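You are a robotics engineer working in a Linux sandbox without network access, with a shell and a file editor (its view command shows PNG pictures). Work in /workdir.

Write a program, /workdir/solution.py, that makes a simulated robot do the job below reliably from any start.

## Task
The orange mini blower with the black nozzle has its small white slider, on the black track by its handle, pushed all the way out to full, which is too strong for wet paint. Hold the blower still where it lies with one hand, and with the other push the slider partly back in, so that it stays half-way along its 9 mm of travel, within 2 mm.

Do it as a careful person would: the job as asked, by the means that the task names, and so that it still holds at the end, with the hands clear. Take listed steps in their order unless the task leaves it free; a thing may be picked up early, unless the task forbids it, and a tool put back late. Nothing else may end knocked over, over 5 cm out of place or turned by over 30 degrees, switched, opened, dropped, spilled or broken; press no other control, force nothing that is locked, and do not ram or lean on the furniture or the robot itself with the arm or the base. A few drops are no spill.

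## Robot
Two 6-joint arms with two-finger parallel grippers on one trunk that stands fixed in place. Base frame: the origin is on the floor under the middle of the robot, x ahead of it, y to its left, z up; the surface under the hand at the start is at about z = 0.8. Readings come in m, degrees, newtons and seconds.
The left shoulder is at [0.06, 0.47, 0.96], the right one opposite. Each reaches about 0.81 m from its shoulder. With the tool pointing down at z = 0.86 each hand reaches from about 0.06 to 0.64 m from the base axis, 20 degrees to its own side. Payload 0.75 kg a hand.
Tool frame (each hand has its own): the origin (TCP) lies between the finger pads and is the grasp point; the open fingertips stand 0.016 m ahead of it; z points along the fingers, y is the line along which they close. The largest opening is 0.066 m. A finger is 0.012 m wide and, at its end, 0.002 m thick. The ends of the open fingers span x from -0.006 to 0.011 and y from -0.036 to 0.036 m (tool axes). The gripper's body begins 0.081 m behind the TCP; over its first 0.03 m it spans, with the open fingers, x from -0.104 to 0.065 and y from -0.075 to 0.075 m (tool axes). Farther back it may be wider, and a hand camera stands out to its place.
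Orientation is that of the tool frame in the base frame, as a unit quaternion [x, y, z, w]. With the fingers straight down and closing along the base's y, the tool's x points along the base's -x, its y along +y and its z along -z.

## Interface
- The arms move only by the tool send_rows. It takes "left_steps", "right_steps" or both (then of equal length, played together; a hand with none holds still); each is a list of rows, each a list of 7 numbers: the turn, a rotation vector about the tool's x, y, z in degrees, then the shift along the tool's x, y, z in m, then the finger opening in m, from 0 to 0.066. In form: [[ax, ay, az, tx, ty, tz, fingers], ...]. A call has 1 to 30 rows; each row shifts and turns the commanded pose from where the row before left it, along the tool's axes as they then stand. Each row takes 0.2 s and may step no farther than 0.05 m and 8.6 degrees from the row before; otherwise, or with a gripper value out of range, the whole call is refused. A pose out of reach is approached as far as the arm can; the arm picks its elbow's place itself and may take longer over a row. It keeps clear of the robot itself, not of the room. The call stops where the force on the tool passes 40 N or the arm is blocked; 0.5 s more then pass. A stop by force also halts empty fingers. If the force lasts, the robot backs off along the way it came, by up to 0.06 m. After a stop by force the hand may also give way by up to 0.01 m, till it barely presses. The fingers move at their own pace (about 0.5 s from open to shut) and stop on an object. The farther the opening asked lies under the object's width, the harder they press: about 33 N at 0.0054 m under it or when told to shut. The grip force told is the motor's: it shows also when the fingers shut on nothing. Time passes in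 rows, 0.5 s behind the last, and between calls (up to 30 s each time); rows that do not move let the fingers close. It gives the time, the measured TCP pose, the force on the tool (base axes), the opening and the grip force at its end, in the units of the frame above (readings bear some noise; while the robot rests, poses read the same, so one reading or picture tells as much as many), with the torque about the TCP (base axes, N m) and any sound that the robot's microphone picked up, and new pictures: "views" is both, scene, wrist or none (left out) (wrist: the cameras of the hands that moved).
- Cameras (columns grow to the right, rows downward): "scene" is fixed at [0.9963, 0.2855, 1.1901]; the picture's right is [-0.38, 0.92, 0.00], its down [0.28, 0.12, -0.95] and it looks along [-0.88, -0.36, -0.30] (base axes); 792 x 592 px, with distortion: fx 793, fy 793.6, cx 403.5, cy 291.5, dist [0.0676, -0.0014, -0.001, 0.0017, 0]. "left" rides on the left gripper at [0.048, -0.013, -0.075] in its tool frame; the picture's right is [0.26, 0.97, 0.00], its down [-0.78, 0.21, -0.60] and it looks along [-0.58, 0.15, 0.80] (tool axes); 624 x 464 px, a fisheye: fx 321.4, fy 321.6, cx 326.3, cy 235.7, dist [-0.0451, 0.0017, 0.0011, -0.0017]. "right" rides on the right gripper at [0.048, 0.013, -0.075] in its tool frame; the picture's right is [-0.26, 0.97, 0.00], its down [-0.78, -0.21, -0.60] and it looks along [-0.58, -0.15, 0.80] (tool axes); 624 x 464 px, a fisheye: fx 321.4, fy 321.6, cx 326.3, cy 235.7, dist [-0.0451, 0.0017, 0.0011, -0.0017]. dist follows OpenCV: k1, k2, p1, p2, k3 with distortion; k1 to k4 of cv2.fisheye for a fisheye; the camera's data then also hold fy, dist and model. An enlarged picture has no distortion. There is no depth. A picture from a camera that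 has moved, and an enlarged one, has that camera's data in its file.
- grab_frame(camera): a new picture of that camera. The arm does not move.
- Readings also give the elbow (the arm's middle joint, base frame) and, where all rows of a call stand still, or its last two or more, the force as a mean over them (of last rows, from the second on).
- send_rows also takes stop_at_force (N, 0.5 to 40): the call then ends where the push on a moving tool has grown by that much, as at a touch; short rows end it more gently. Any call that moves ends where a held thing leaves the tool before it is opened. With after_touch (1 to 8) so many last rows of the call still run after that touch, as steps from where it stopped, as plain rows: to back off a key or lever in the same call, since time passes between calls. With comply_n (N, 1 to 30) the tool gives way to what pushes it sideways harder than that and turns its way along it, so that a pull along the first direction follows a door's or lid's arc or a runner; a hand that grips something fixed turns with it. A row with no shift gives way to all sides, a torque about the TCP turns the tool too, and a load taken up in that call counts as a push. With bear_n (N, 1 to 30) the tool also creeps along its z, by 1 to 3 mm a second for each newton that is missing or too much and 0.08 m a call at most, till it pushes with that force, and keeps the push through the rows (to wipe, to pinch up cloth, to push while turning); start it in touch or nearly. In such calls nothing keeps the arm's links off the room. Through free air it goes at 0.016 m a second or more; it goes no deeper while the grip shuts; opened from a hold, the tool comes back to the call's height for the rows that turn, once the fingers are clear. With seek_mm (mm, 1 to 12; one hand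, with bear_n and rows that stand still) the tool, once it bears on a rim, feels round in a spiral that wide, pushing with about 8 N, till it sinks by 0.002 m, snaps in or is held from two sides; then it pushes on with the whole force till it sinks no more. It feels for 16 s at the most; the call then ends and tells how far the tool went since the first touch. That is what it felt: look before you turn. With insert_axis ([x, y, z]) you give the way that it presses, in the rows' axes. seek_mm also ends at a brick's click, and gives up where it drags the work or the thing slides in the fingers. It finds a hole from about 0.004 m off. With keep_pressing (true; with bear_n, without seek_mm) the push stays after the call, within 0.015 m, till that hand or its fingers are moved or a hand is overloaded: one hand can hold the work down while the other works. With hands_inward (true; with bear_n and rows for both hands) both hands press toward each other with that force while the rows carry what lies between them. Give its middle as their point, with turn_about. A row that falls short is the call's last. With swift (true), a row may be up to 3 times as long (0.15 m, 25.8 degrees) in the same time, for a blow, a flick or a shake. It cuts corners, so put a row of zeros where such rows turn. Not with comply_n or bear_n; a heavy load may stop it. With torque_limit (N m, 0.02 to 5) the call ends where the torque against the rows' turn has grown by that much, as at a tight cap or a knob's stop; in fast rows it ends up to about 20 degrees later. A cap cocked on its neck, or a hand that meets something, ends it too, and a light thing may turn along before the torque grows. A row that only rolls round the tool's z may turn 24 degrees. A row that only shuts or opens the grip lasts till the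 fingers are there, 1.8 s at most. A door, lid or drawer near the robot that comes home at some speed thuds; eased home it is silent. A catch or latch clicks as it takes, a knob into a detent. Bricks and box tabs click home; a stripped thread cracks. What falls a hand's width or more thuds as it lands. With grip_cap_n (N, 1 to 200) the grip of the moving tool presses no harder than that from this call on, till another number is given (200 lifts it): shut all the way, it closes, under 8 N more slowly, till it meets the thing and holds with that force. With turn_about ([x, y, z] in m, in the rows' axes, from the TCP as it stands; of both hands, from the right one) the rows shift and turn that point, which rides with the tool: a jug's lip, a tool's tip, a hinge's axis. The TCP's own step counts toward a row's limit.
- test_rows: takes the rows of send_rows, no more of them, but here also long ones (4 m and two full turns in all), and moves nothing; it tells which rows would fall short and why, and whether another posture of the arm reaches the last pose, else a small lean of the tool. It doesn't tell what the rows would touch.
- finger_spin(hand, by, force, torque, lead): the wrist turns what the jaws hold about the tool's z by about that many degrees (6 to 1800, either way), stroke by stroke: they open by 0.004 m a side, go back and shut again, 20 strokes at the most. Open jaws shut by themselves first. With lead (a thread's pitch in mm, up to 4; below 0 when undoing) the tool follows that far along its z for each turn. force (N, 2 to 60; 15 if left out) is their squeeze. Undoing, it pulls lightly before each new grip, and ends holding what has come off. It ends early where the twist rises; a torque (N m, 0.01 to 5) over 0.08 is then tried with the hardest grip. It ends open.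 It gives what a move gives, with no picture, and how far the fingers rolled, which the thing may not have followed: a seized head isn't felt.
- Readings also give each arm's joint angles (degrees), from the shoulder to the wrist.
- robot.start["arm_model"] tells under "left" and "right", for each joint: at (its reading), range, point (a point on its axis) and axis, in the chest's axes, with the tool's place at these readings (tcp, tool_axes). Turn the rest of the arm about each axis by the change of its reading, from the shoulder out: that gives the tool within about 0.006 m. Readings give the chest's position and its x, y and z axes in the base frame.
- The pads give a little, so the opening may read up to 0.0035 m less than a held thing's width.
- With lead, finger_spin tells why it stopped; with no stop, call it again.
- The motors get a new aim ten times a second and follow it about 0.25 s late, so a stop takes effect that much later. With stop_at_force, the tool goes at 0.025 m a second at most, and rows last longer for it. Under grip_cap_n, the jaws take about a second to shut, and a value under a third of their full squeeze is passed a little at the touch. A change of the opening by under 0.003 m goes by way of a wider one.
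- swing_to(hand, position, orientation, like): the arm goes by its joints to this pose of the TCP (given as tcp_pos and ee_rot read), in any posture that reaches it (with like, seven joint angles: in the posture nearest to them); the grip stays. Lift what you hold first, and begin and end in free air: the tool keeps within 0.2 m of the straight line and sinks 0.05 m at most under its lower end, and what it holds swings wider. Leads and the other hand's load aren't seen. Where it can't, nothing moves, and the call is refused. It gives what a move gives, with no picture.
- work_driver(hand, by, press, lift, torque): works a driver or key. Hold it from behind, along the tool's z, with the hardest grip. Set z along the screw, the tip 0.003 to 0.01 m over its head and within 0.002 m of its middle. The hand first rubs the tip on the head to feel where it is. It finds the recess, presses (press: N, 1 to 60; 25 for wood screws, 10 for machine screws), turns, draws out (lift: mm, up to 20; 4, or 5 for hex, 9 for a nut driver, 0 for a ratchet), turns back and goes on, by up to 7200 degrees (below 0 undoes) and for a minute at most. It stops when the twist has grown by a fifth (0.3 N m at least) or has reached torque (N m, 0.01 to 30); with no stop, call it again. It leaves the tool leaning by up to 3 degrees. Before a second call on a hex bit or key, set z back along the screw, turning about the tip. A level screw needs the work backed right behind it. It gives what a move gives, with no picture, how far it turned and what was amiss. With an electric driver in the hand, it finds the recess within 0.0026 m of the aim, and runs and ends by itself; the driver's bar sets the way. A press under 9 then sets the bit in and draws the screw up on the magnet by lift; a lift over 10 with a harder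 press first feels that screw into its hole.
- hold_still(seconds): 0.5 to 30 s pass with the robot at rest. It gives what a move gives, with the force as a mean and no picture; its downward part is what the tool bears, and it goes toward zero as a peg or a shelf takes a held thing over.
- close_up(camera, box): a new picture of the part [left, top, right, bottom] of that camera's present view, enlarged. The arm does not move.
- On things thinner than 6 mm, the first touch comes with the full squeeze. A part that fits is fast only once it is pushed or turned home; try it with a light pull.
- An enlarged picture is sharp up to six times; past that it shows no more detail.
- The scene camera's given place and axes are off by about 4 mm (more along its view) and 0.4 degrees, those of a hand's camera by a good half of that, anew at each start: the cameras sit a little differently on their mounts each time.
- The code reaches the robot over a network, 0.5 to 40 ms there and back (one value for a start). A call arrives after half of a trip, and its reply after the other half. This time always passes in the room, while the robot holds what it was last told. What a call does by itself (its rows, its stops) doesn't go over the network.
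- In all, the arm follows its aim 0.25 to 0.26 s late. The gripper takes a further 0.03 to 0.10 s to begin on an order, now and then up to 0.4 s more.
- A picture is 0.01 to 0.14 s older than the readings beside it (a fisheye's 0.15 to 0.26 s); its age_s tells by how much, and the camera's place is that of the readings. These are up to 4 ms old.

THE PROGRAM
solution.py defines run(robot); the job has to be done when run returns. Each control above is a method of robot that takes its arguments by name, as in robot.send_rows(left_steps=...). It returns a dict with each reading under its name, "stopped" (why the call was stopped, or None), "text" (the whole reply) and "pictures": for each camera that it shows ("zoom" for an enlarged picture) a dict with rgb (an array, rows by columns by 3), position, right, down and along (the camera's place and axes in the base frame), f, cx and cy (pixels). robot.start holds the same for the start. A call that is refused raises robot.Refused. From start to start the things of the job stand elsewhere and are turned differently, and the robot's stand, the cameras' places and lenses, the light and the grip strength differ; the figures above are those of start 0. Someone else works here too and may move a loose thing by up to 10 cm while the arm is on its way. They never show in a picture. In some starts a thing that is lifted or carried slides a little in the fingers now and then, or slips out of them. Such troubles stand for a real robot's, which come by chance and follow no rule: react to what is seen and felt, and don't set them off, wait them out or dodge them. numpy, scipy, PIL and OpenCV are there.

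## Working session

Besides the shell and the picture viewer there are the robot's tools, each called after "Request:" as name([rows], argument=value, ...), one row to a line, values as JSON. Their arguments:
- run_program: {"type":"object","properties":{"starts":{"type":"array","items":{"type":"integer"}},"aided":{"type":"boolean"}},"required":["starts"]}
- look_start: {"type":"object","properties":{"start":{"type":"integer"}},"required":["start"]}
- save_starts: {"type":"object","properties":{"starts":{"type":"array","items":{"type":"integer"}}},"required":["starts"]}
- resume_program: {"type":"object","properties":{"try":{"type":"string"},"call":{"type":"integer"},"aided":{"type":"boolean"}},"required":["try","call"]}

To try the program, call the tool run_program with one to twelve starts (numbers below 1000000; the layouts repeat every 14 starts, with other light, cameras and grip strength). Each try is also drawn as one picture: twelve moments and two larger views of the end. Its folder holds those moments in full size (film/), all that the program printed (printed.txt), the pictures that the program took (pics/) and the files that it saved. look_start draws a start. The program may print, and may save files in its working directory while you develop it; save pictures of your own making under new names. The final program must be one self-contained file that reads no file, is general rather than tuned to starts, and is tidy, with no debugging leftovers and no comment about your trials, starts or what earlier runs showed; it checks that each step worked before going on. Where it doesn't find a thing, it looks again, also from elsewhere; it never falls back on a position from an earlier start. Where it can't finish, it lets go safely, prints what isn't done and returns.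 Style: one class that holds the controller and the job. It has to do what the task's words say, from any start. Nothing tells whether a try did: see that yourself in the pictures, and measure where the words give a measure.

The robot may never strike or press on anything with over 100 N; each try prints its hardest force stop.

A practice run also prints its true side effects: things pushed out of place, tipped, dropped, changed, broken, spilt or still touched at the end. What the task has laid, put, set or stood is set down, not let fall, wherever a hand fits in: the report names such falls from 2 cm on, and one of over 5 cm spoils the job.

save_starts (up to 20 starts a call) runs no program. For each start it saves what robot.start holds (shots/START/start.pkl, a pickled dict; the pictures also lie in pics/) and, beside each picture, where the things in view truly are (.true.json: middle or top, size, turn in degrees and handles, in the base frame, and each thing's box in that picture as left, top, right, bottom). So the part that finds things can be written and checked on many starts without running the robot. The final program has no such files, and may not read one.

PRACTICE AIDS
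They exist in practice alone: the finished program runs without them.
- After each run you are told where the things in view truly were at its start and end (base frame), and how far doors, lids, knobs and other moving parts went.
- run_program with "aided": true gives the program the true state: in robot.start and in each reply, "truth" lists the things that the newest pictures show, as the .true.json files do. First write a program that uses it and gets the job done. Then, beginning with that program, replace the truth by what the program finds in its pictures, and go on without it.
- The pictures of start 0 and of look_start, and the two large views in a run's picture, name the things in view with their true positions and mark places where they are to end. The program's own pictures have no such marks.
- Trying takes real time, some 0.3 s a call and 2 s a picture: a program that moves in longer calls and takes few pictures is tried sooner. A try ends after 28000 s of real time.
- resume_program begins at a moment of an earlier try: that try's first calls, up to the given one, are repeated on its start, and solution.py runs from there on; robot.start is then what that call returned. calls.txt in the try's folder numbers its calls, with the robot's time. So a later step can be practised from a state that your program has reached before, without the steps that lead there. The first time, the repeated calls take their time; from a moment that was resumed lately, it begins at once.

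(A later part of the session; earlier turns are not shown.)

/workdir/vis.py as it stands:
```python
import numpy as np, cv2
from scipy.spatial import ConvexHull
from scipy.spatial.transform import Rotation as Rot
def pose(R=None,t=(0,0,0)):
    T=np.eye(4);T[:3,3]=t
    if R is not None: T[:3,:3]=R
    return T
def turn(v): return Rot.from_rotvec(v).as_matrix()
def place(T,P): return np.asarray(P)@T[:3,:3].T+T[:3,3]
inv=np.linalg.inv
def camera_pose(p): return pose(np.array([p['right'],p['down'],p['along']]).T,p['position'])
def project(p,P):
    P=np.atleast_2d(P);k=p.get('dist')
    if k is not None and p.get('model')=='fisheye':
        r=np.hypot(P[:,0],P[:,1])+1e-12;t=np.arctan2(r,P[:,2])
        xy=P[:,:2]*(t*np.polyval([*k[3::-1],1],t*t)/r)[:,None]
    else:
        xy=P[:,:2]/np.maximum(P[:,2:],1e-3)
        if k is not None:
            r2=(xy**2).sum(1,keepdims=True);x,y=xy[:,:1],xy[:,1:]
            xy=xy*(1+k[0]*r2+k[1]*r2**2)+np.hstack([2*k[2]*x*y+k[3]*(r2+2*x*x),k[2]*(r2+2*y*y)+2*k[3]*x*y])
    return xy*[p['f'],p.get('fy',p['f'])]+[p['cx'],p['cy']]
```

View /workdir/v/a.png

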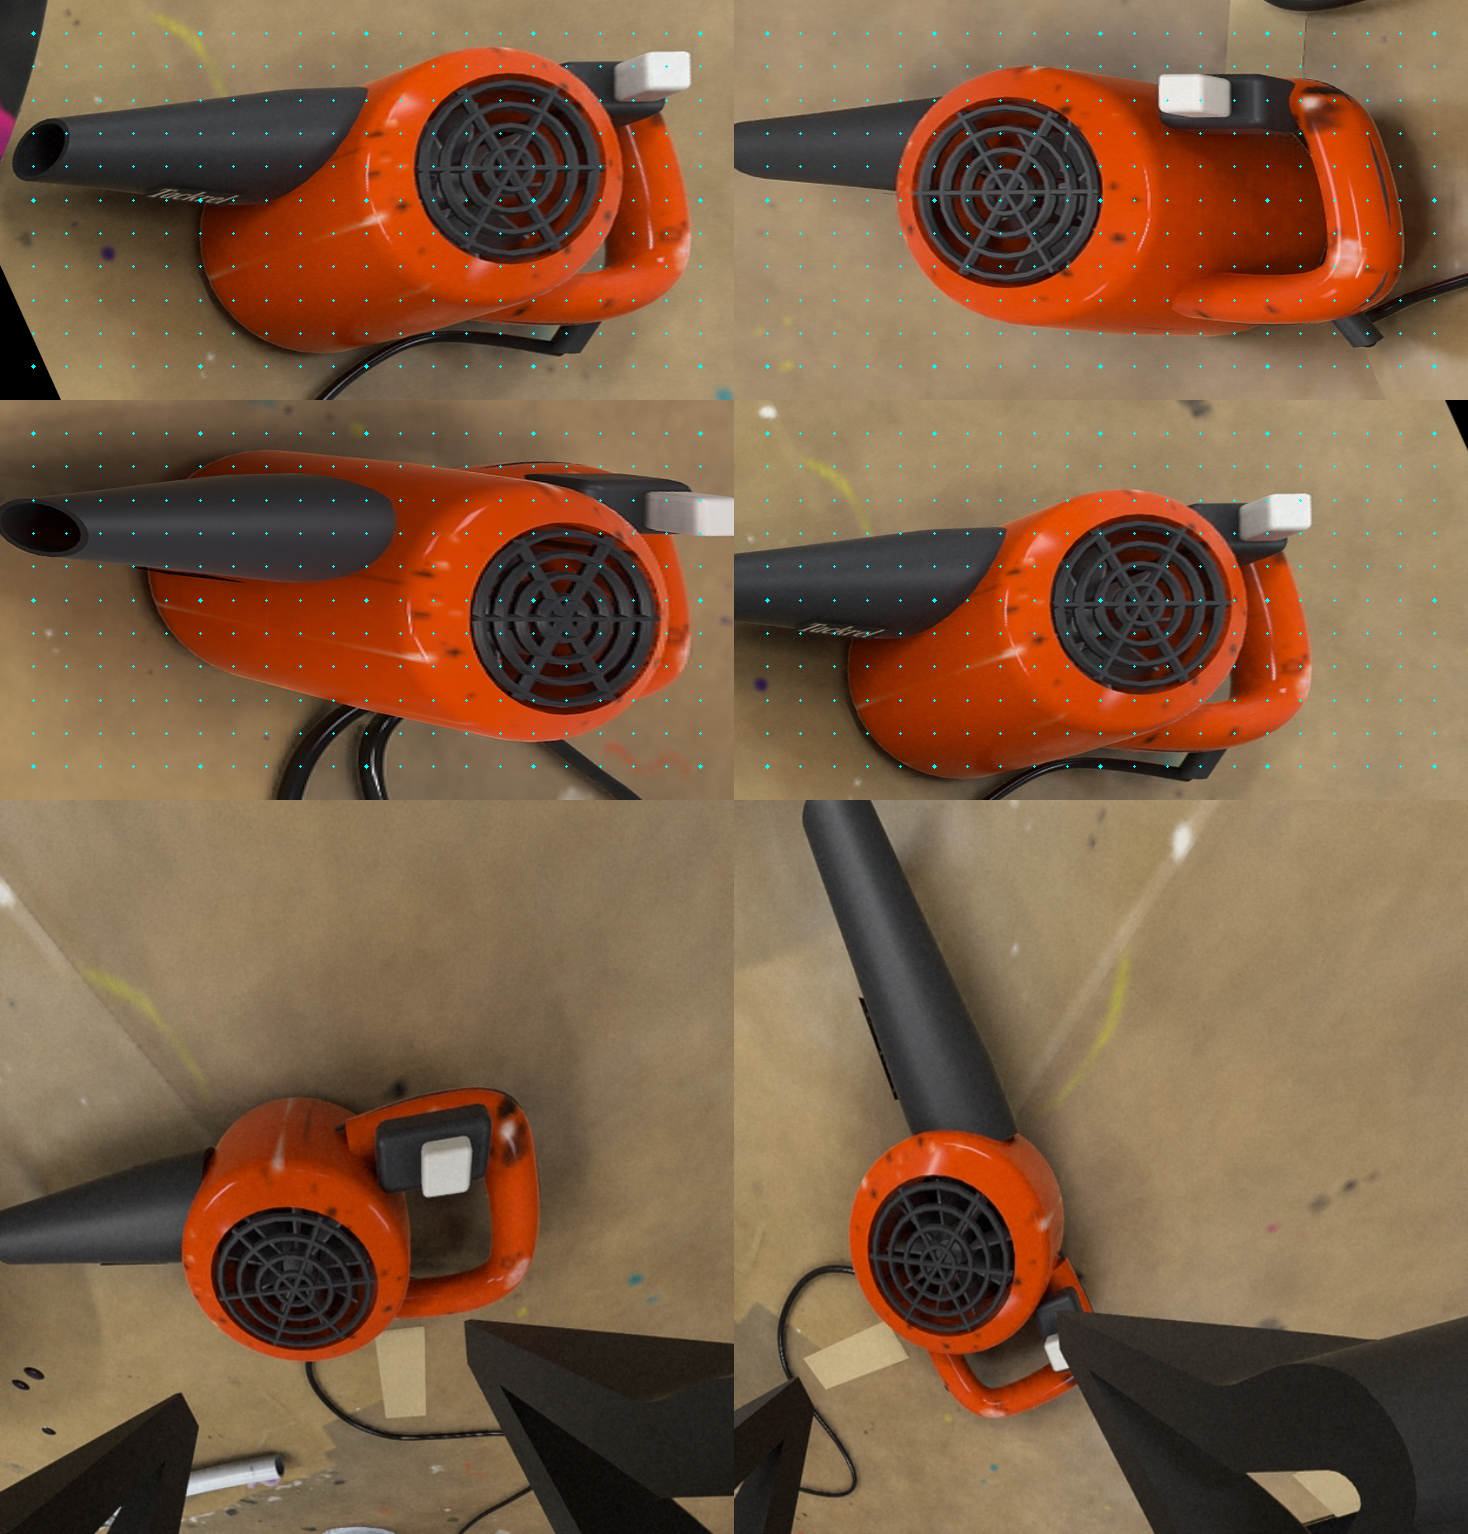

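```bash
cd /workdir; cat >> vis.py <<'E'

def ball(n=60):
    k=np.arange(n)+.5;z=1-2*k/n;a=k*np.pi*(3-5**.5);r=np.sqrt(1-z*z)
    return np.c_[r*np.cos(a),r*np.sin(a),z]
def globe():
    P=[[0,0,1],[0,0,-1]]+[[np.cos(e)*np.cos(a),np.cos(e)*np.sin(a),np.sin(e)] for e in np.radians([-60,-30,0,30,60]) for a in np.radians(np.arange(0,360,30))]
    return np.array(P)
def ring(r,z,n=48):
    a=np.arange(n)*2*np.pi/n
    return np.c_[r*np.cos(a),r*np.sin(a),np.full(n,z)]
def rbox(c,h,r):
    C=np.array([[i,j,k] for i in(-1,1) for j in(-1,1) for k in(-1,1)])*(np.array(h)-r)+c
    return (C[:,None]+r*globe()).reshape(-1,3)
def part(name,colour,P):
    h=ConvexHull(P)
    return dict(name=name,colour=colour,points=P[h.vertices],idx=h.vertices,planes=np.unique(h.equations.round(7),axis=0))
def shifted(p,d):
    return {**p,'points':p['points']+d,'planes':np.c_[p['planes'][:,:3],p['planes'][:,3]-p['planes'][:,:3]@d]}
def entry(p,eye,rays):
    """distance along unit rays at which they enter the part"""
    c=p['points'].mean(0);r=np.linalg.norm(p['points']-c,axis=1).max()
    near=np.linalg.norm(np.cross(rays,c-eye),axis=1)<r
    out=np.full(len(rays),np.inf)
    N,d=p['planes'][:,:3],p['planes'][:,3]
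    den=rays[near]@N.T;t=-(N@eye+d)/np.where(np.abs(den)<1e-12,1e-12,den)
    a=np.where(den<0,t,0).max(1);b=np.where(den>=0,t,np.inf).min(1)
    out[near]=np.where(a<b,a,np.inf)
    return out
def outline(pic,T,parts,spacing,hide=()):
    """visible outline samples; T object->camera"""
    eye=inv(T)[:3,3];P=[];N=[];K=[];I=[]
    for k,p in enumerate(parts):
        uv=project(pic,place(T,p['points']))
        i=cv2.convexHull(uv.astype(np.float32),returnPoints=False)[:,0];j=np.roll(i,-1)
        L=np.linalg.norm(uv[j]-uv[i],axis=1);cum=np.r_[0,np.cumsum(L)]
        s=np.arange(0,cum[-1],spacing*(.4 if p['name'] in('slider','track') else 1));e=np.searchsorted(cum,s,side='right')-1;lam=(s-cum[e])/L[e]
        P.append(p['points'][i[e]]*(1-lam[:,None])+p['points'][j[e]]*lam[:,None])
        t=(uv[j]-uv[i])[e]/L[e,None];N.append(np.c_[t[:,1],-t[:,0]]);K.append(np.full(len(s),k));I.append(np.c_[i[e],j[e],lam])
    P,N,K,I=map(np.concatenate,(P,N,K,I))
    dist=np.linalg.norm(P-eye,axis=1);rays=(P-eye)/dist[:,None]
    hits=np.array([entry(p,eye,rays) for p in parts]);hits[K,np.arange(len(K))]=np.inf
    col=np.array([p['colour'] for p in parts])
    first=hits.min(0)
    ok=(first>dist-.0008)&~(np.isfinite(first)&(col[hits.argmin(0)]==col[K]))
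    uv=project(pic,place(T,P));H,W=pic['rgb'].shape[:2]
    ok&=(uv>3).all(1)&(uv<[W-4,H-4]).all(1)
    for Th,p in hide: # Th: part frame -> camera
        M=inv(Th)@T
        ok&=entry(p,place(M,eye),rays@M[:3,:3].T)>dist
    return P[ok],N[ok],K[ok],I[ok],uv[ok]
def features(rgb,blur=.8):
    R,G,B=cv2.GaussianBlur(rgb.astype(np.float32),(0,0),blur).transpose(2,0,1)
    return np.dstack([2.5*(R-G)/(R+G+30),-.9*np.log(R+30),np.log(B+60)])
def edges(F,uv,N,col,reach):
    t=np.arange(-reach-3,reach+3.1,1.)
    q=(uv[:,None]+t[None,:,None]*N[:,None]).astype(np.float32)
    prof=cv2.remap(F,q[...,0],q[...,1],cv2.INTER_LINEAR,borderMode=cv2.BORDER_REPLICATE)[np.arange(len(uv)),:,col]
    step=(prof[:,:-4]+prof[:,1:-3]-prof[:,3:-1]-prof[:,4:])/2;t=t[2:-2]
    k=(step*(1-.4*np.abs(t)/reach))[:,1:-1].argmax(1)+1;r=np.arange(len(k))
    a,b,c=step[r,k-1],step[r,k],step[r,k+1]
    off=t[k]+np.clip((a-c)/np.minimum(2*(a-2*b+c),-1e-6),-1,1)
    return off,b
def slope(pic,Pc,N):
    u=project(pic,Pc)
    return np.stack([((project(pic,Pc+1e-5*e)-u)*N).sum(1)/1e-5 for e in np.eye(3)],1)
def fit(pic,T,parts,reaches,prior=(.3,.3,.3,.05,.05,.05),hide=(),F=None):
    if F is None:F=features(pic['rgb'])
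    col=np.array([p['colour'] for p in parts]);T0=T
    for reach in reaches:
        px=pic['f']/np.linalg.norm(T[:3,3])/1000
        P,N,K,I,uv=outline(pic,T,parts,max(1.5,2*px),hide)
        R=max(3,int(reach*px));off,st=edges(F,uv,N,col[K],R)
        g=slope(pic,place(T,P),N)@T[:3,:3]
        J=np.c_[np.cross(P,g),g];x=np.zeros(6);D=inv(T0)@T
        x0=np.r_[Rot.from_matrix(D[:3,:3]).as_rotvec(),D[:3,3]];Wp=np.diag(1/np.array(prior)**2)
        for sc in(R/2,R/3,R/5,R/5):
            w=np.clip((st-.12)/.3,0,1)/(1+((off-J@x)/sc)**2)/(sc*3)**2
            x=np.linalg.solve(J.T@(J*w[:,None])+Wp,J.T@(w*off)-Wp@x0)
        T=T@pose(turn(x[:3]),x[3:])
    return T,dict(P=P,N=N,K=K,I=I,uv=uv,off=off,st=st,J=J,g=g,res=off-J@x,px=px)
def draw(pic,d):
    im=pic['rgb'][...,::-1].copy()
    for u,r,s in zip(d['uv'],d['res'],d['st']): cv2.circle(im,(int(u[0]*16),int(u[1]*16)),16,(0,255,0) if abs(r)<1.5 and s>.15 else (255,0,255),-1,cv2.LINE_AA,4)
    return im
E
cat > cal.py <<'E'
from vis import *
import pickle,glob,json,sys,os
par=dict(R=39,r0=35,z1=4,z2=42,r3=37,z3=45,r4=28,z4=47,rg=27,
 nx=-116,nr=8,ny=18,nz=24,nr2=16,ny2=18,nz2=24,nr1=12.5,
 hz=24,hr=7,h0y=28,h1x=58,h1y=28,h2x=65,h2y=22,h3x=69,h4x=69,h4y=-22,h5x=61,h5y=-29,h6y=-30,h7y=-29,
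 tx=42.5,ty=27.5,tz=34,ta=14,tb=7.5,tc=5.5,tr=2.5,sx=47,sz=43,sa=5.5,sb=5,sc=4,sr=1.3)
if os.path.exists('par.json'): par.update(json.load(open('par.json')))
def clouds(p):
    g=type('G',(),p)
    out=[('drum',0,np.vstack([ring(g.r0,0),ring(g.R,g.z1),ring(g.R,g.z2),ring(g.r3,g.z3),ring(g.r4,g.z4)])),
     ('grille',1,np.vstack([ring(g.rg,g.z4+.05),[[0,0,g.z4]]])),
     ('nozzle',1,np.vstack([ring(r,x,24)[:,[2,0,1]]+[0,y,z] for r,x,y,z in((g.nr,g.nx,g.ny,g.nz),(g.nr2,-40,g.ny2,g.nz2),(g.nr2,-20,g.ny2,g.nz2))])),
     ('track',1,rbox([g.tx,g.ty,g.tz],[g.ta,g.tb,g.tc],g.tr)),
     ('slider',2,rbox([g.sx,g.ty,g.sz],[g.sa,g.sb,g.sc],g.sr))]
    H=np.array([[22,g.h0y],[g.h1x,g.h1y],[g.h2x,g.h2y],[g.h3x,0],[g.h4x,g.h4y],[g.h5x,g.h5y],[42,g.h6y],[22,g.h7y]]);H=np.c_[H,np.full(len(H),g.hz)]
    out+=[('handle',0,(H[i:i+2,None]+g.hr*globe()).reshape(-1,3)) for i in range(len(H)-1)]
    return [(n,c,P/1000) for n,c,P in out]
def fingers(op,m=.002):
    return [part('finger',1,np.array([[x,s*(op/2+y),z] for z,xs,ys in((.016+m,(-.002-m,.007+m),(-m,.002+m)),(-.045,(-.02-m,.028+m),(-m,.022+m))) for x in xs for y in ys])) for s in(1,-1)]
def views():
    V=[]
    for f in sorted(glob.glob('runs/003_*/log.pkl')):
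        A=pickle.load(open(f,'rb'))
        b=[o for o in A[0][1]['truth'] if o['name']=='mini blower'][0]
        T=pose(turn([0,0,np.radians(b['yaw'])]),[*b['centre'][:2],.8])@pose(None,[.011,0,0])
        for t,r in A:
            if t[:2] in('sb','ss','wb'):
                p=r['pictures']['zoom'];C=inv(camera_pose(p));hide=[]
                if t[0]=='w':
                    h=t[2:];Th=C@pose(Rot.from_quat(r[h+'_ee_rot']).as_matrix(),r[h+'_tcp_pos']);hide=[(Th,q) for q in fingers(.066,.003)]
                V.append(dict(tag=t,pic=p,T=C@T,T0=C@T,hide=hide,f=f,F=features(p['rgb']),W=T))
    return V
if __name__=='__main__':
    V=views();names=list(par)
    parts=[part(*c) for c in clouds(par)]
    for v in V: v['T'],d=fit(v['pic'],v['T'],parts,[15,15,15,12,10,8,6,4,3],(.05,.05,.1,.01,.01,.01),v['hide'],v['F'])
    for it in range(10):
        c0=clouds(par);parts=[part(*c) for c in c0]
        dP=[[ (a[2]-b[2])[q['idx']]/.01 for a,b,q in zip(clouds({**par,n:par[n]+.01}),c0,parts)] for n in names]
        dP=[np.array([d[k] for d in dP]) for k in range(len(parts))]
        H=np.eye(len(names))*2;b=np.zeros(len(names));E=[]
        for v in V:
            v['T'],d=fit(v['pic'],v['T'],parts,[3 if it<4 else 1.2]*2,hide=v['hide'],F=v['F']);v['d']=d
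            Js=np.array([(dP[k][:,int(i)]*(1-l)+dP[k][:,int(j)]*l)@g for k,(i,j,l),g in zip(d['K'],d['I'],d['g'])])
            w=np.clip((d['st']-.12)/.3,0,1)/(1+(d['res']/(d['px']*(.8 if it<4 else .25)))**2)/d['px']**2*4
            J=np.c_[d['J'],Js];A=J.T@(J*w[:,None]);r=J.T@(w*d['off'])
            if v['tag'][0]=='s':  # range prior
                u=v['T'][:3,3]/np.linalg.norm(v['T'][:3,3]);j=np.zeros(len(r));j[3:6]=u@v['T'][:3,:3]
                e=np.linalg.norm(v['T0'][:3,3])-np.linalg.norm(v['T'][:3,3]);A+=np.outer(j,j)/.003**2;r+=j*e/.003**2
            S=A[6:,:6]@inv(A[:6,:6]);H+=A[6:,6:]-S@A[:6,6:];b+=r[6:]-S@r[:6];E.append(np.median(np.abs(d['res']))/d['px'])
        x=np.linalg.solve(H,b)
        for n,dx in zip(names,x):par[n]=par[n]+dx
    print(np.round(E,2));print({k:round(float(v),1) for k,v in par.items()});json.dump(par,open('par.json','w'))
    for v in V:
        D=v['W']@inv(v['T0'])@v['T']@inv(v['W']);c=v['W'][:3,3]+[0,0,.04]
        print(v['f'][9:16],v['tag'][:3],np.degrees(Rot.from_matrix(D[:3,:3]).as_rotvec()).round(1),((place(D,c)-c)*1000).round(1))
    ims=[cv2.resize(draw(v['pic'],v['d']),(600,520)) for v in [V[i] for i in(0,7,13,14,15,32)]]
    cv2.imwrite('v/a.png',np.vstack([np.hstack(ims[:3]),np.hstack(ims[3:])]))
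E
time python3 cal.py
```

```text
Traceback (most recent call last):
  File "/workdir/cal.py", line 34, in <module>
    V=views();names=list(par)
  File "/workdir/cal.py", line 30, in views
    h=t[2:];Th=C@pose(Rot.from_quat(r[h+'_ee_rot']).as_matrix(),r[h+'_tcp_pos']);hide=[(Th,q) for q in fingers(.066,.003)]
                                    ~^^^^^^^^^^^^^
KeyError: 'right_ee_rot'

real	0m0.649s
user	0m0.516s
sys	0m0.133s
```

View /workdir/v/a.png

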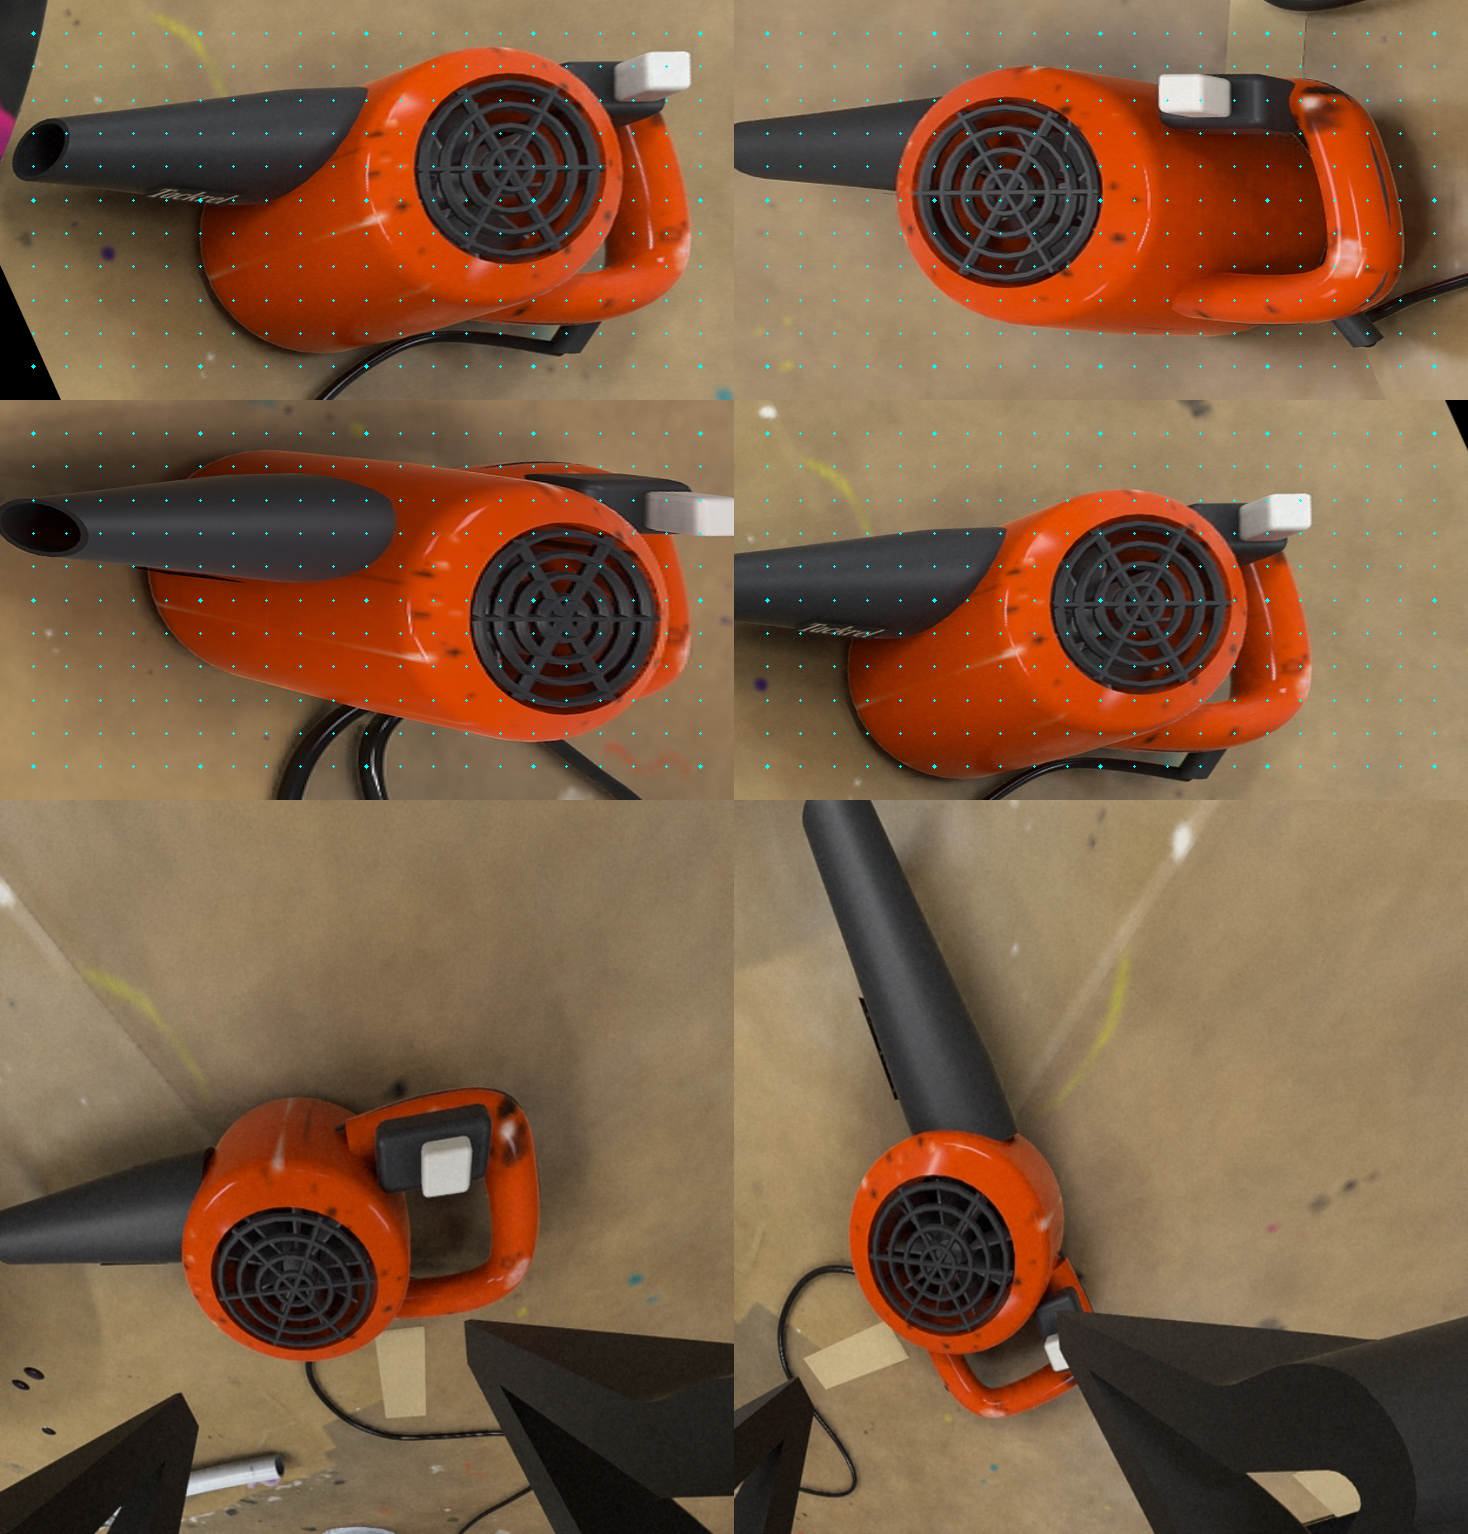

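```bash
cd /workdir; python3 - <<'E'
s=open('cal.py').read()
s=s.replace("""        for t,r in A:
""","""        for t,r in A:
            if 'left_ee_rot' in r: last=r
""").replace("r[h+'_ee_rot']).as_matrix(),r[h","last[h+'_ee_rot']).as_matrix(),last[h")
open('cal.py','w').write(s)
E
time python3 cal.py
```

```text
[0.12 0.09 0.1  0.11 0.12 0.1  0.09 0.07 0.17 0.14 0.1  0.16 0.11 0.09
 0.12 0.13 0.15 0.13 0.11 0.11 0.21 0.16 0.14 0.17 0.09 0.09 0.13 0.1
 0.11 0.12 0.09 0.08 0.19 0.08 0.13 0.17]
{'R': 37.0, 'r0': 32.8, 'z1': 2.9, 'z2': 41.7, 'r3': 35.6, 'z3': 43.9, 'r4': 28.0, 'z4': 46.6, 'rg': 26.7, 'nx': -107.2, 'nr': 8.2, 'ny': 18.1, 'nz': 22.7, 'nr2': 15.3, 'ny2': 18.0, 'nz2': 22.9, 'nr1': 12.5, 'hz': 22.9, 'hr': 7.3, 'h0y': 28.6, 'h1x': 55.3, 'h1y': 30.7, 'h2x': 64.6, 'h2y': 24.7, 'h3x': 72.0, 'h4x': 72.6, 'h4y': -20.2, 'h5x': 61.7, 'h5y': -27.4, 'h6y': -28.5, 'h7y': -26.1, 'tx': 44.1, 'ty': 27.9, 'tz': 31.7, 'ta': 14.8, 'tb': 7.8, 'tc': 6.0, 'tr': 2.8, 'sx': 47.1, 'sz': 41.9, 'sa': 6.1, 'sb': 5.6, 'sc': 4.0, 'sr': 1.6}
start1/ sb [-0.3  0.1  0. ] [-3.1 -0.8 -0.7]
start1/ ss [-0.3 -0.  -0.2] [-2.9 -2.2 -0.1]
start1/ wbr [ 2.6  3.1 -4.1] [-7.9 -3.1  4.5]
start1/ wbr [ 2.5  3.  -4. ] [-5.7 -3.9  4.7]
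start1/ wbr [ 2.5  3.2 -4.1] [-4.  -2.   5.7]
start1/ wbr [ 2.6  3.  -4.1] [-8.4 -0.9  5.2]
start13 sb [ 0.1 -0.1  0.2] [-2.9  5.9 -0.6]
start13 ss [ 0.2 -0.1  0.5] [-3.1  6.1 -0.7]
start13 wbr [-1.1 -0.7  2.7] [-1.2  2.3  2.1]
start13 wbr [-1.3 -0.9  2.7] [-1.4  0.2  1.5]
start13 wbr [-1.2 -1.   2.7] [ 0.9 -1.   1.8]
start13 wbr [-1.2 -0.6  2.7] [0.7 3.2 2.8]
start14 sb [0.2 0.2 0.1] [ 5.6 -1.8 -5.8]
start14 ss [0.2 0.1 0.1] [ 4.8 -1.4 -5.4]
start14 wbl [ 0.4  1.5 -1.9] [ 3.1  4.1 -1.7]
start14 wbl [ 0.9  1.6 -1.7] [ 2.1  2.4 -1.4]
start14 wbl [ 1.1  1.1 -1.7] [-0.1  2.  -2. ]
start14 wbl [ 0.7  1.4 -1.8] [ 1.9  5.7 -2.4]
start4/ sb [ 0.1 -0.1  0.7] [-1.4 -2.1  4.4]
start4/ ss [ 0.  -0.4  0.5] [-1.3 -1.8  4.1]
start4/ wbr [-1.3  3.  -0.4] [ -6.6 -10.7   1.9]
start4/ wbr [-1.5  3.  -0.3] [ -4.2 -14.6   2. ]
start4/ wbr [-1.4  2.6 -0.4] [  0.3 -13.4   3. ]
start4/ wbr [-0.9  2.5 -0.4] [-4.9 -7.6  2.6]
start6/ sb [-0.  -0.3 -0.2] [ 6.3  6.1 -0.9]
start6/ ss [-0.1 -0.3  0.1] [ 2.4  3.6 -3.3]
start6/ wbr [-0.5  1.2 -2.2] [ 1.9 -4.5  0.6]
start6/ wbr [-0.6  1.1 -2.2] [ 1.3 -3.3  0.6]
start6/ wbr [-0.7  1.  -2.2] [ 0.2 -2.9  0.7]
start6/ wbr [-0.6  1.  -2.2] [ 0.8 -5.1  0.3]
start7/ sb [ 0.2 -0.1  0.6] [6.6 0.6 5.2]
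start7/ ss [ 0.4 -0.2  0.6] [8.3 0.5 6.3]
start7/ wbr [-0.6  0.4  0.5] [ 4.5  0.6 -0.2]
start7/ wbr [-0.6  0.4  0.6] [3.8 3.8 0.5]
start7/ wbr [-0.6  0.1  0.5] [ 0.9  4.2 -0.2]
start7/ wbr [-0.4  0.6  0.6] [ 2.6 -0.8 -1.1]
real	0m8.444s
user	0m13.670s
sys	0m0.318s
```

View /workdir/v/a.png

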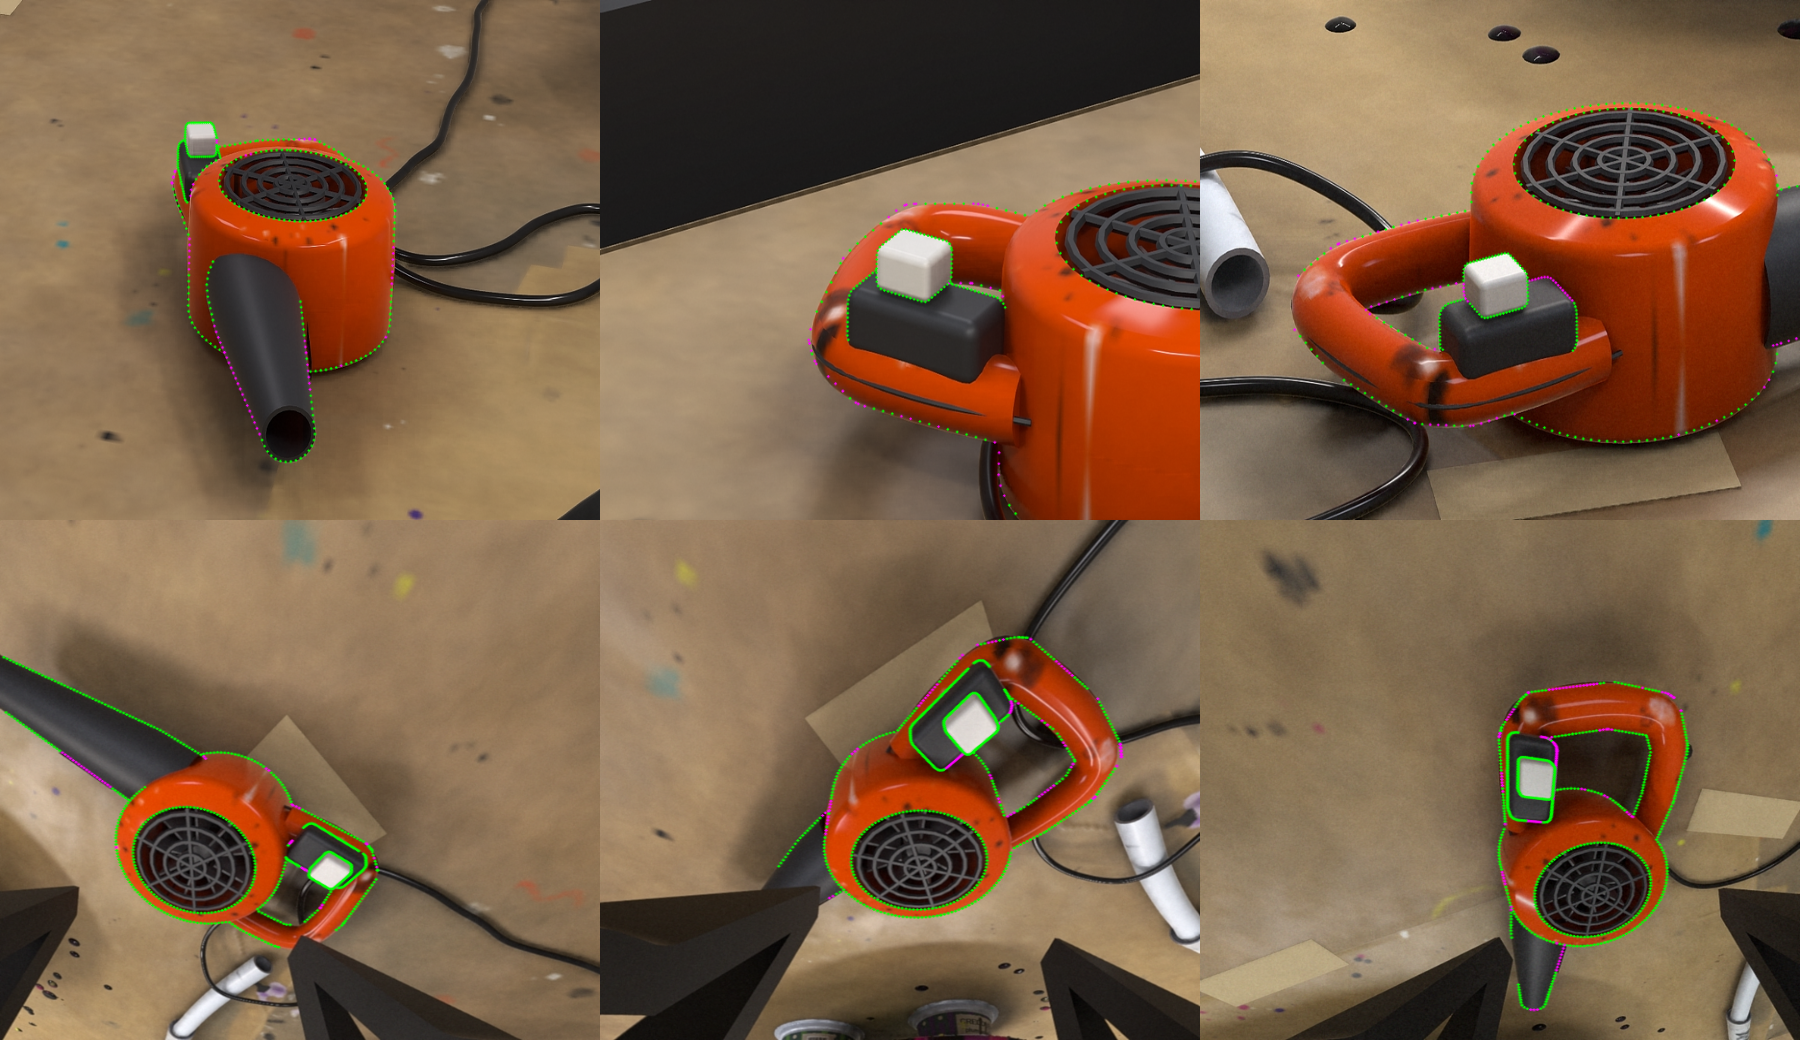

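```bash
cd /workdir; ls
```

```text
cal.py
fine.py
kin.py
lay.py
mont.py
par.json
pics
runs
shots
solution.py
start0
t1.py
v
vis.py
```

```bash
cd /workdir; cat > calf.py <<'E'
from vis import *
import vis,pickle,glob
par=dict(z=16,x0=-1,x1=6,y0=0,y1=1.5,X0=-10,X1=15,Y0=0,Y1=13)
def clouds(p,op):
    g=type('G',(),p)
    return [('finger',1,np.array([[x,s*(op*500+y),z] for z,xs,ys in((g.z,(g.x0,g.x1),(g.y0,g.y1)),(-20,(g.X0,g.X1),(g.Y0,g.Y1))) for x in xs for y in ys])/1000) for s in(1,-1)]
o=vis.outline
def ol(*a):
    r=o(*a);k=r[0][:,2]>-.015
    return [x[k] for x in r]
vis.outline=ol
V=[]
def add(p,r,h,tag):
    T=inv(camera_pose(p))@pose(Rot.from_quat(r[h+'_ee_rot']).as_matrix(),r[h+'_tcp_pos'])
    V.append(dict(pic=p,T=T,T0=T,op=r[h+'_opening'],F=features(p['rgb']),tag=tag))
for f in sorted(glob.glob('runs/003_*/log.pkl')):
    for t,r in pickle.load(open(f,'rb')):
        if 'left_ee_rot' in r: last=r
        if t[:3]=='f66': add(r['pictures']['zoom'],last,t[3:],f[9:16]+t)
        if t[:2]=='wb' and f[14] in '46': add(r['pictures']['zoom'],last,t[2:],f[9:16]+t)
n=len(V)
for s in range(20):
    r=pickle.load(open(f'shots/{s}/start.pkl','rb'))
    for h in('left','right'): add(r['pictures'][h],r,h,f'{s}{h}')
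names=list(par);pr=np.array([.004]*3+[.002]*3)
for it in range(10):
    H=np.eye(len(names))*.1;b=np.zeros(len(names));E=[]
    for v in V:
        c0=clouds(par,v['op']);parts=[part(*c) for c in c0]
        dP=[[ (a[2]-b_[2])[q['idx']]/.01 for a,b_,q in zip(clouds({**par,n_:par[n_]+.01},v['op']),c0,parts)] for n_ in names]
        dP=[np.array([d[k] for d in dP]) for k in range(len(parts))]
        v['T'],d=fit(v['pic'],v['T0'],parts,[8,8,6,4,3]+([2,1,1] if it>3 else []),pr,F=v['F']);v['d']=d
        Js=np.array([(dP[k][:,int(i)]*(1-l)+dP[k][:,int(j)]*l)@g for k,(i,j,l),g in zip(d['K'],d['I'],d['g'])])
        w=np.clip((d['st']-.12)/.3,0,1)/(1+(d['res']/(d['px']*(1.5 if it<4 else .25)))**2)
        J=np.c_[d['J'],Js];A=J.T@(J*w[:,None]);r=J.T@(w*d['res'])
        D=inv(v['T0'])@v['T'];x0=np.r_[Rot.from_matrix(D[:3,:3]).as_rotvec(),D[:3,3]];v['x']=x0
        A[:6,:6]+=np.diag(1/pr**2);r[:6]-=x0/pr**2
        if 'wb' not in v['tag']:
            S=A[6:,:6]@inv(A[:6,:6]);H+=A[6:,6:]-S@A[:6,6:];b+=r[6:]-S@r[:6]
        E.append(np.median(np.abs(d['res']))/d['px'])
    for n_,dx in zip(names,np.linalg.solve(H,b)):par[n_]+=dx
print(np.round(E,2));print({k:round(float(v),2) for k,v in par.items()})
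for v in V[:n]+[V[n+i] for i in(2,3,8,9,12,13)]:print(v['tag'],np.degrees(v['x'][:3]).round(1),(v['x'][3:]*1000).round(1))
X=np.array([v['x'] for v in V[n:]]);print(X.mean(0),X.std(0),abs(X).max(0))
ims=[cv2.resize(draw(v['pic'],v['d']),(500,450)) for v in [V[i] for i in(0,1,n+4)]]
cv2.imwrite('v/a.png',np.hstack(ims))
E
python3 calf.py
```

```text
[0.04 0.15 0.03 0.02 0.03 0.07 0.03 0.18 0.06 0.04 0.38 0.2  0.04 0.01
 0.02 0.02 0.04 0.03 0.03 0.04 0.04 0.07 0.04 0.1  0.18 0.06 0.02 0.05
 0.04 0.19 0.03 0.05 0.04 0.04 0.04 0.08 0.04 0.06 0.03 0.07 0.04 0.08
 0.04 0.11 0.03 0.04 0.04 0.04 0.04 0.08 0.07 0.04 0.05 0.02 0.06 0.05
 0.03 0.03 0.06 0.03]
{'z': 11.55, 'x0': 0.62, 'x1': 10.0, 'y0': -1.58, 'y1': 0.06, 'X0': -10.34, 'X1': 16.38, 'Y0': 1.3, 'Y1': 13.6}
start1/f66left [ 0.  -0.  -0.1] [ 1.   1.3 -0.7]
start1/f66right [-0.  -0.   0.1] [ 1.  -0.8  0.2]
start13f66left [ 0.1  0.  -0.1] [ 1.5 -2.   0.2]
start13f66right [ 0.  0. -0.] [ 0.7  1.7 -0.7]
start14f66left [0. 0. 0.] [-2.1  0.6  2.5]
start14f66right [ 0.1  0.  -0.2] [-0.5  5.2  2.2]
start4/f66left [ 0. -0. -0.] [-0.8 -2.4  2.7]
start4/f66right [ 0.1 -0.  -0.1] [ 3.5 -1.  -1.1]
start4/wbright [-0.1 -0.   0.1] [ 3.7  0.4 -2.8]
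start4/wbright [-0.   0.   0.1] [ 4.3  0.7 -3.9]
start4/wbright [-0.   0.   0.1] [ 1.8 -1.2 -0.4]
start4/wbright [-0.1 -0.   0.1] [ 2.5  0.8 -0.4]
start6/f66left [-0.1 -0.   0.1] [0.1 0.6 1.9]
start6/f66right [-0.  0.  0.] [-1.9  0.3 -1.1]
start6/wbright [-0.  0.  0.] [-2.   0.4 -0.8]
start6/wbright [-0.  0.  0.] [-1.4 -0.9 -0.6]
start6/wbright [-0.   0.   0.1] [ 0.2 -1.  -0.9]
start6/wbright [-0. -0.  0.] [-1.1  1.7 -0.8]
start7/f66left [-0.1 -0.   0.1] [-0.2 -0.3 -2.1]
start7/f66right [-0.  0.  0.] [-2.9  0.9  0.7]
1left [ 0.1 -0.  -0.1] [ 1.1  1.1 -0.8]
1right [-0.1  0.   0.1] [ 1.2 -1.  -0.1]
4left [ 0. -0. -0.] [-0.6 -2.7  2. ]
4right [ 0.  -0.  -0.1] [ 3.8 -1.3 -1.2]
6left [-0.   0.   0.1] [0.3 0.2 1.4]
6right [-0. -0.  0.] [-1.6  0.2 -1.5]
[ 1.73132852e-04 -8.86668448e-06 -1.80563177e-04  1.07537367e-05
 -3.56975686e-04 -1.16688961e-04] [0.00066624 0.00016667 0.00129993 0.00177468 0.00185325 0.00179341] [0.00168144 0.00046489 0.00312697 0.00488493 0.00513374 0.00339587]
```

View /workdir/v/a.png

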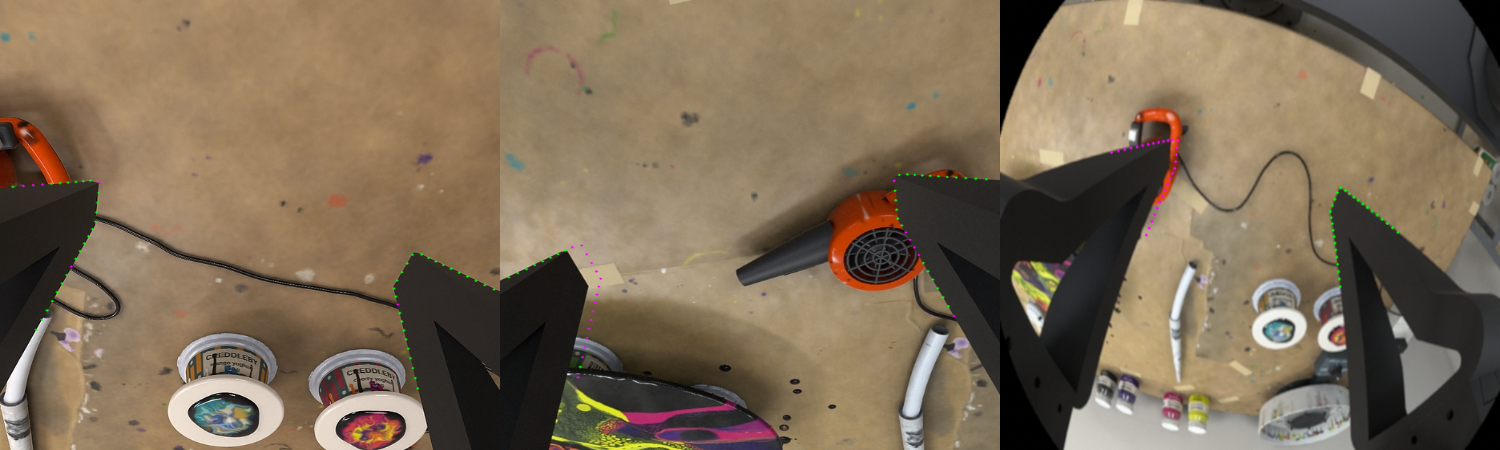

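```bash
cd /workdir; python3 - <<'E'
s=open('calf.py').read()
s=s[:s.index('names=list(par)')]
s+='''
par={'z': 11.55, 'x0': 0.62, 'x1': 10.0, 'y0': -1.58, 'y1': 0.06, 'X0': -10.34, 'X1': 16.38, 'Y0': 1.3, 'Y1': 13.6}
for v in V[:n]:
    o_=[]
    for c in clouds(par,v['op']):
        T,d=fit(v['pic'],v['T0'],[part(*c)],[10,10,10,8,8,6,4,3,2,1,1],np.array([.02]*3+[.01]*3),F=v['F'])
        k=c[2][2];Pc=place(T,k);Ti=inv(v['T0']);e=Ti[:3,3];ray=Ti[:3,:3]@Pc
        o_+=[((e+ray*(.016-e[2])/ray[2])*1000).round(1)[:2],round(np.mean(np.abs(d['res'])<1),2)]
    print(v['tag'],v['op'],*o_,(o_[0]-o_[2]).round(1),(inv(v['T0'])[:3,3]*1000).round(1),v['pic']['f'])
'''
open('calf2.py','w').write(s)
E
python3 calf2.py
```

```text
start1/f66left 0.0659 [ 8.9 35.4] 0.96 [  8.6 -31.1] 0.97 [ 0.3 66.5] [ 48.6 -13.  -75.3] 604.4
start1/f66right 0.0659 [ 9.1 31.6] 0.93 [  8.6 -37.9] 0.96 [ 0.5 69.5] [ 48.3  11.8 -76.1] 604.4
start13f66left 0.066 [ 9.9 31.5] 0.96 [  9.6 -34.5] 0.96 [ 0.3 66. ] [ 47.4 -13.2 -75.2] 604.4
start13f66right 0.066 [ 8.6 34.4] 0.79 [  8.6 -32.2] 1.0 [ 0.  66.6] [ 46.7  12.3 -75.9] 604.4
start14f66left 0.066 [ 7. 33.] 0.96 [  7.1 -31.2] 1.0 [-0.1 64.2] [ 47.2 -12.2 -75.1] 604.4
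start14f66right 0.066 [ 8.9 37.1] 0.74 [  8.4 -27.3] 1.0 [ 0.5 64.4] [ 47.1  13.7 -76. ] 604.4
start4/f66left 0.066 [ 8.5 29.7] 1.0 [  8.4 -34.3] 1.0 [ 0.1 64. ] [ 48.5 -12.7 -75.2] 604.4
start4/f66right 0.066 [10.9 33.3] 0.68 [ 10.9 -35.7] 0.96 [ 0. 69.] [ 48.   12.  -75.8] 604.4
start4/wbright 0.066 [10.6 33.7] 1.0 [ 10.7 -35.6] 0.91 [-0.1 69.3] [ 47.9  12.1 -76.2] 373.0
start4/wbright 0.066 [10.8 34.2] 1.0 [ 10.8 -35.3] 0.97 [ 0.  69.5] [ 48.2  12.6 -76. ] 385.5
start4/wbright 0.066 [10.3 25.4] 0.29 [  9.8 -35.1] 0.68 [ 0.5 60.5] [ 47.8  13.3 -76.2] 356.7
start4/wbright 0.066 [10.3 33.5] 1.0 [ 10.4 -35.4] 0.72 [-0.1 68.9] [ 47.4  12.2 -76. ] 393.1
start6/f66left 0.0659 [ 9.  33.4] 0.96 [  9.2 -31.2] 0.89 [-0.2 64.6] [ 47.  -13.1 -75.5] 604.4
start6/f66right 0.0659 [ 5.6 32.9] 0.96 [  5.7 -33.8] 1.0 [-0.1 66.7] [ 46.5  12.6 -76.5] 604.4
start6/wbright 0.0659 [ 5.6 32.9] 0.96 [  5.6 -33.6] 0.94 [ 0.  66.5] [ 46.1  12.7 -76.1] 367.6
start6/wbright 0.0659 [ 6.3 31.6] 1.0 [  6.3 -34.7] 1.0 [ 0.  66.3] [ 47.   11.4 -75.8] 388.0
start6/wbright 0.0659 [ 7.8 31.5] 0.88 [  8. -35.] 1.0 [-0.2 66.5] [ 48.5  11.5 -76. ] 353.2
start6/wbright 0.0659 [ 6.5 34.3] 1.0 [  6.7 -32.2] 0.84 [-0.2 66.5] [ 47.2  14.1 -76. ] 399.9
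start7/f66left 0.066 [ 6.7 34.6] 0.96 [  7.  -33.2] 1.0 [-0.3 67.8] [ 46.8 -12.7 -75.3] 604.4
start7/f66right 0.066 [ 5.9 31.8] 0.73 [  5.5 -32.3] 1.0 [ 0.4 64.1] [ 46.5  13.  -76.3] 604.4
```

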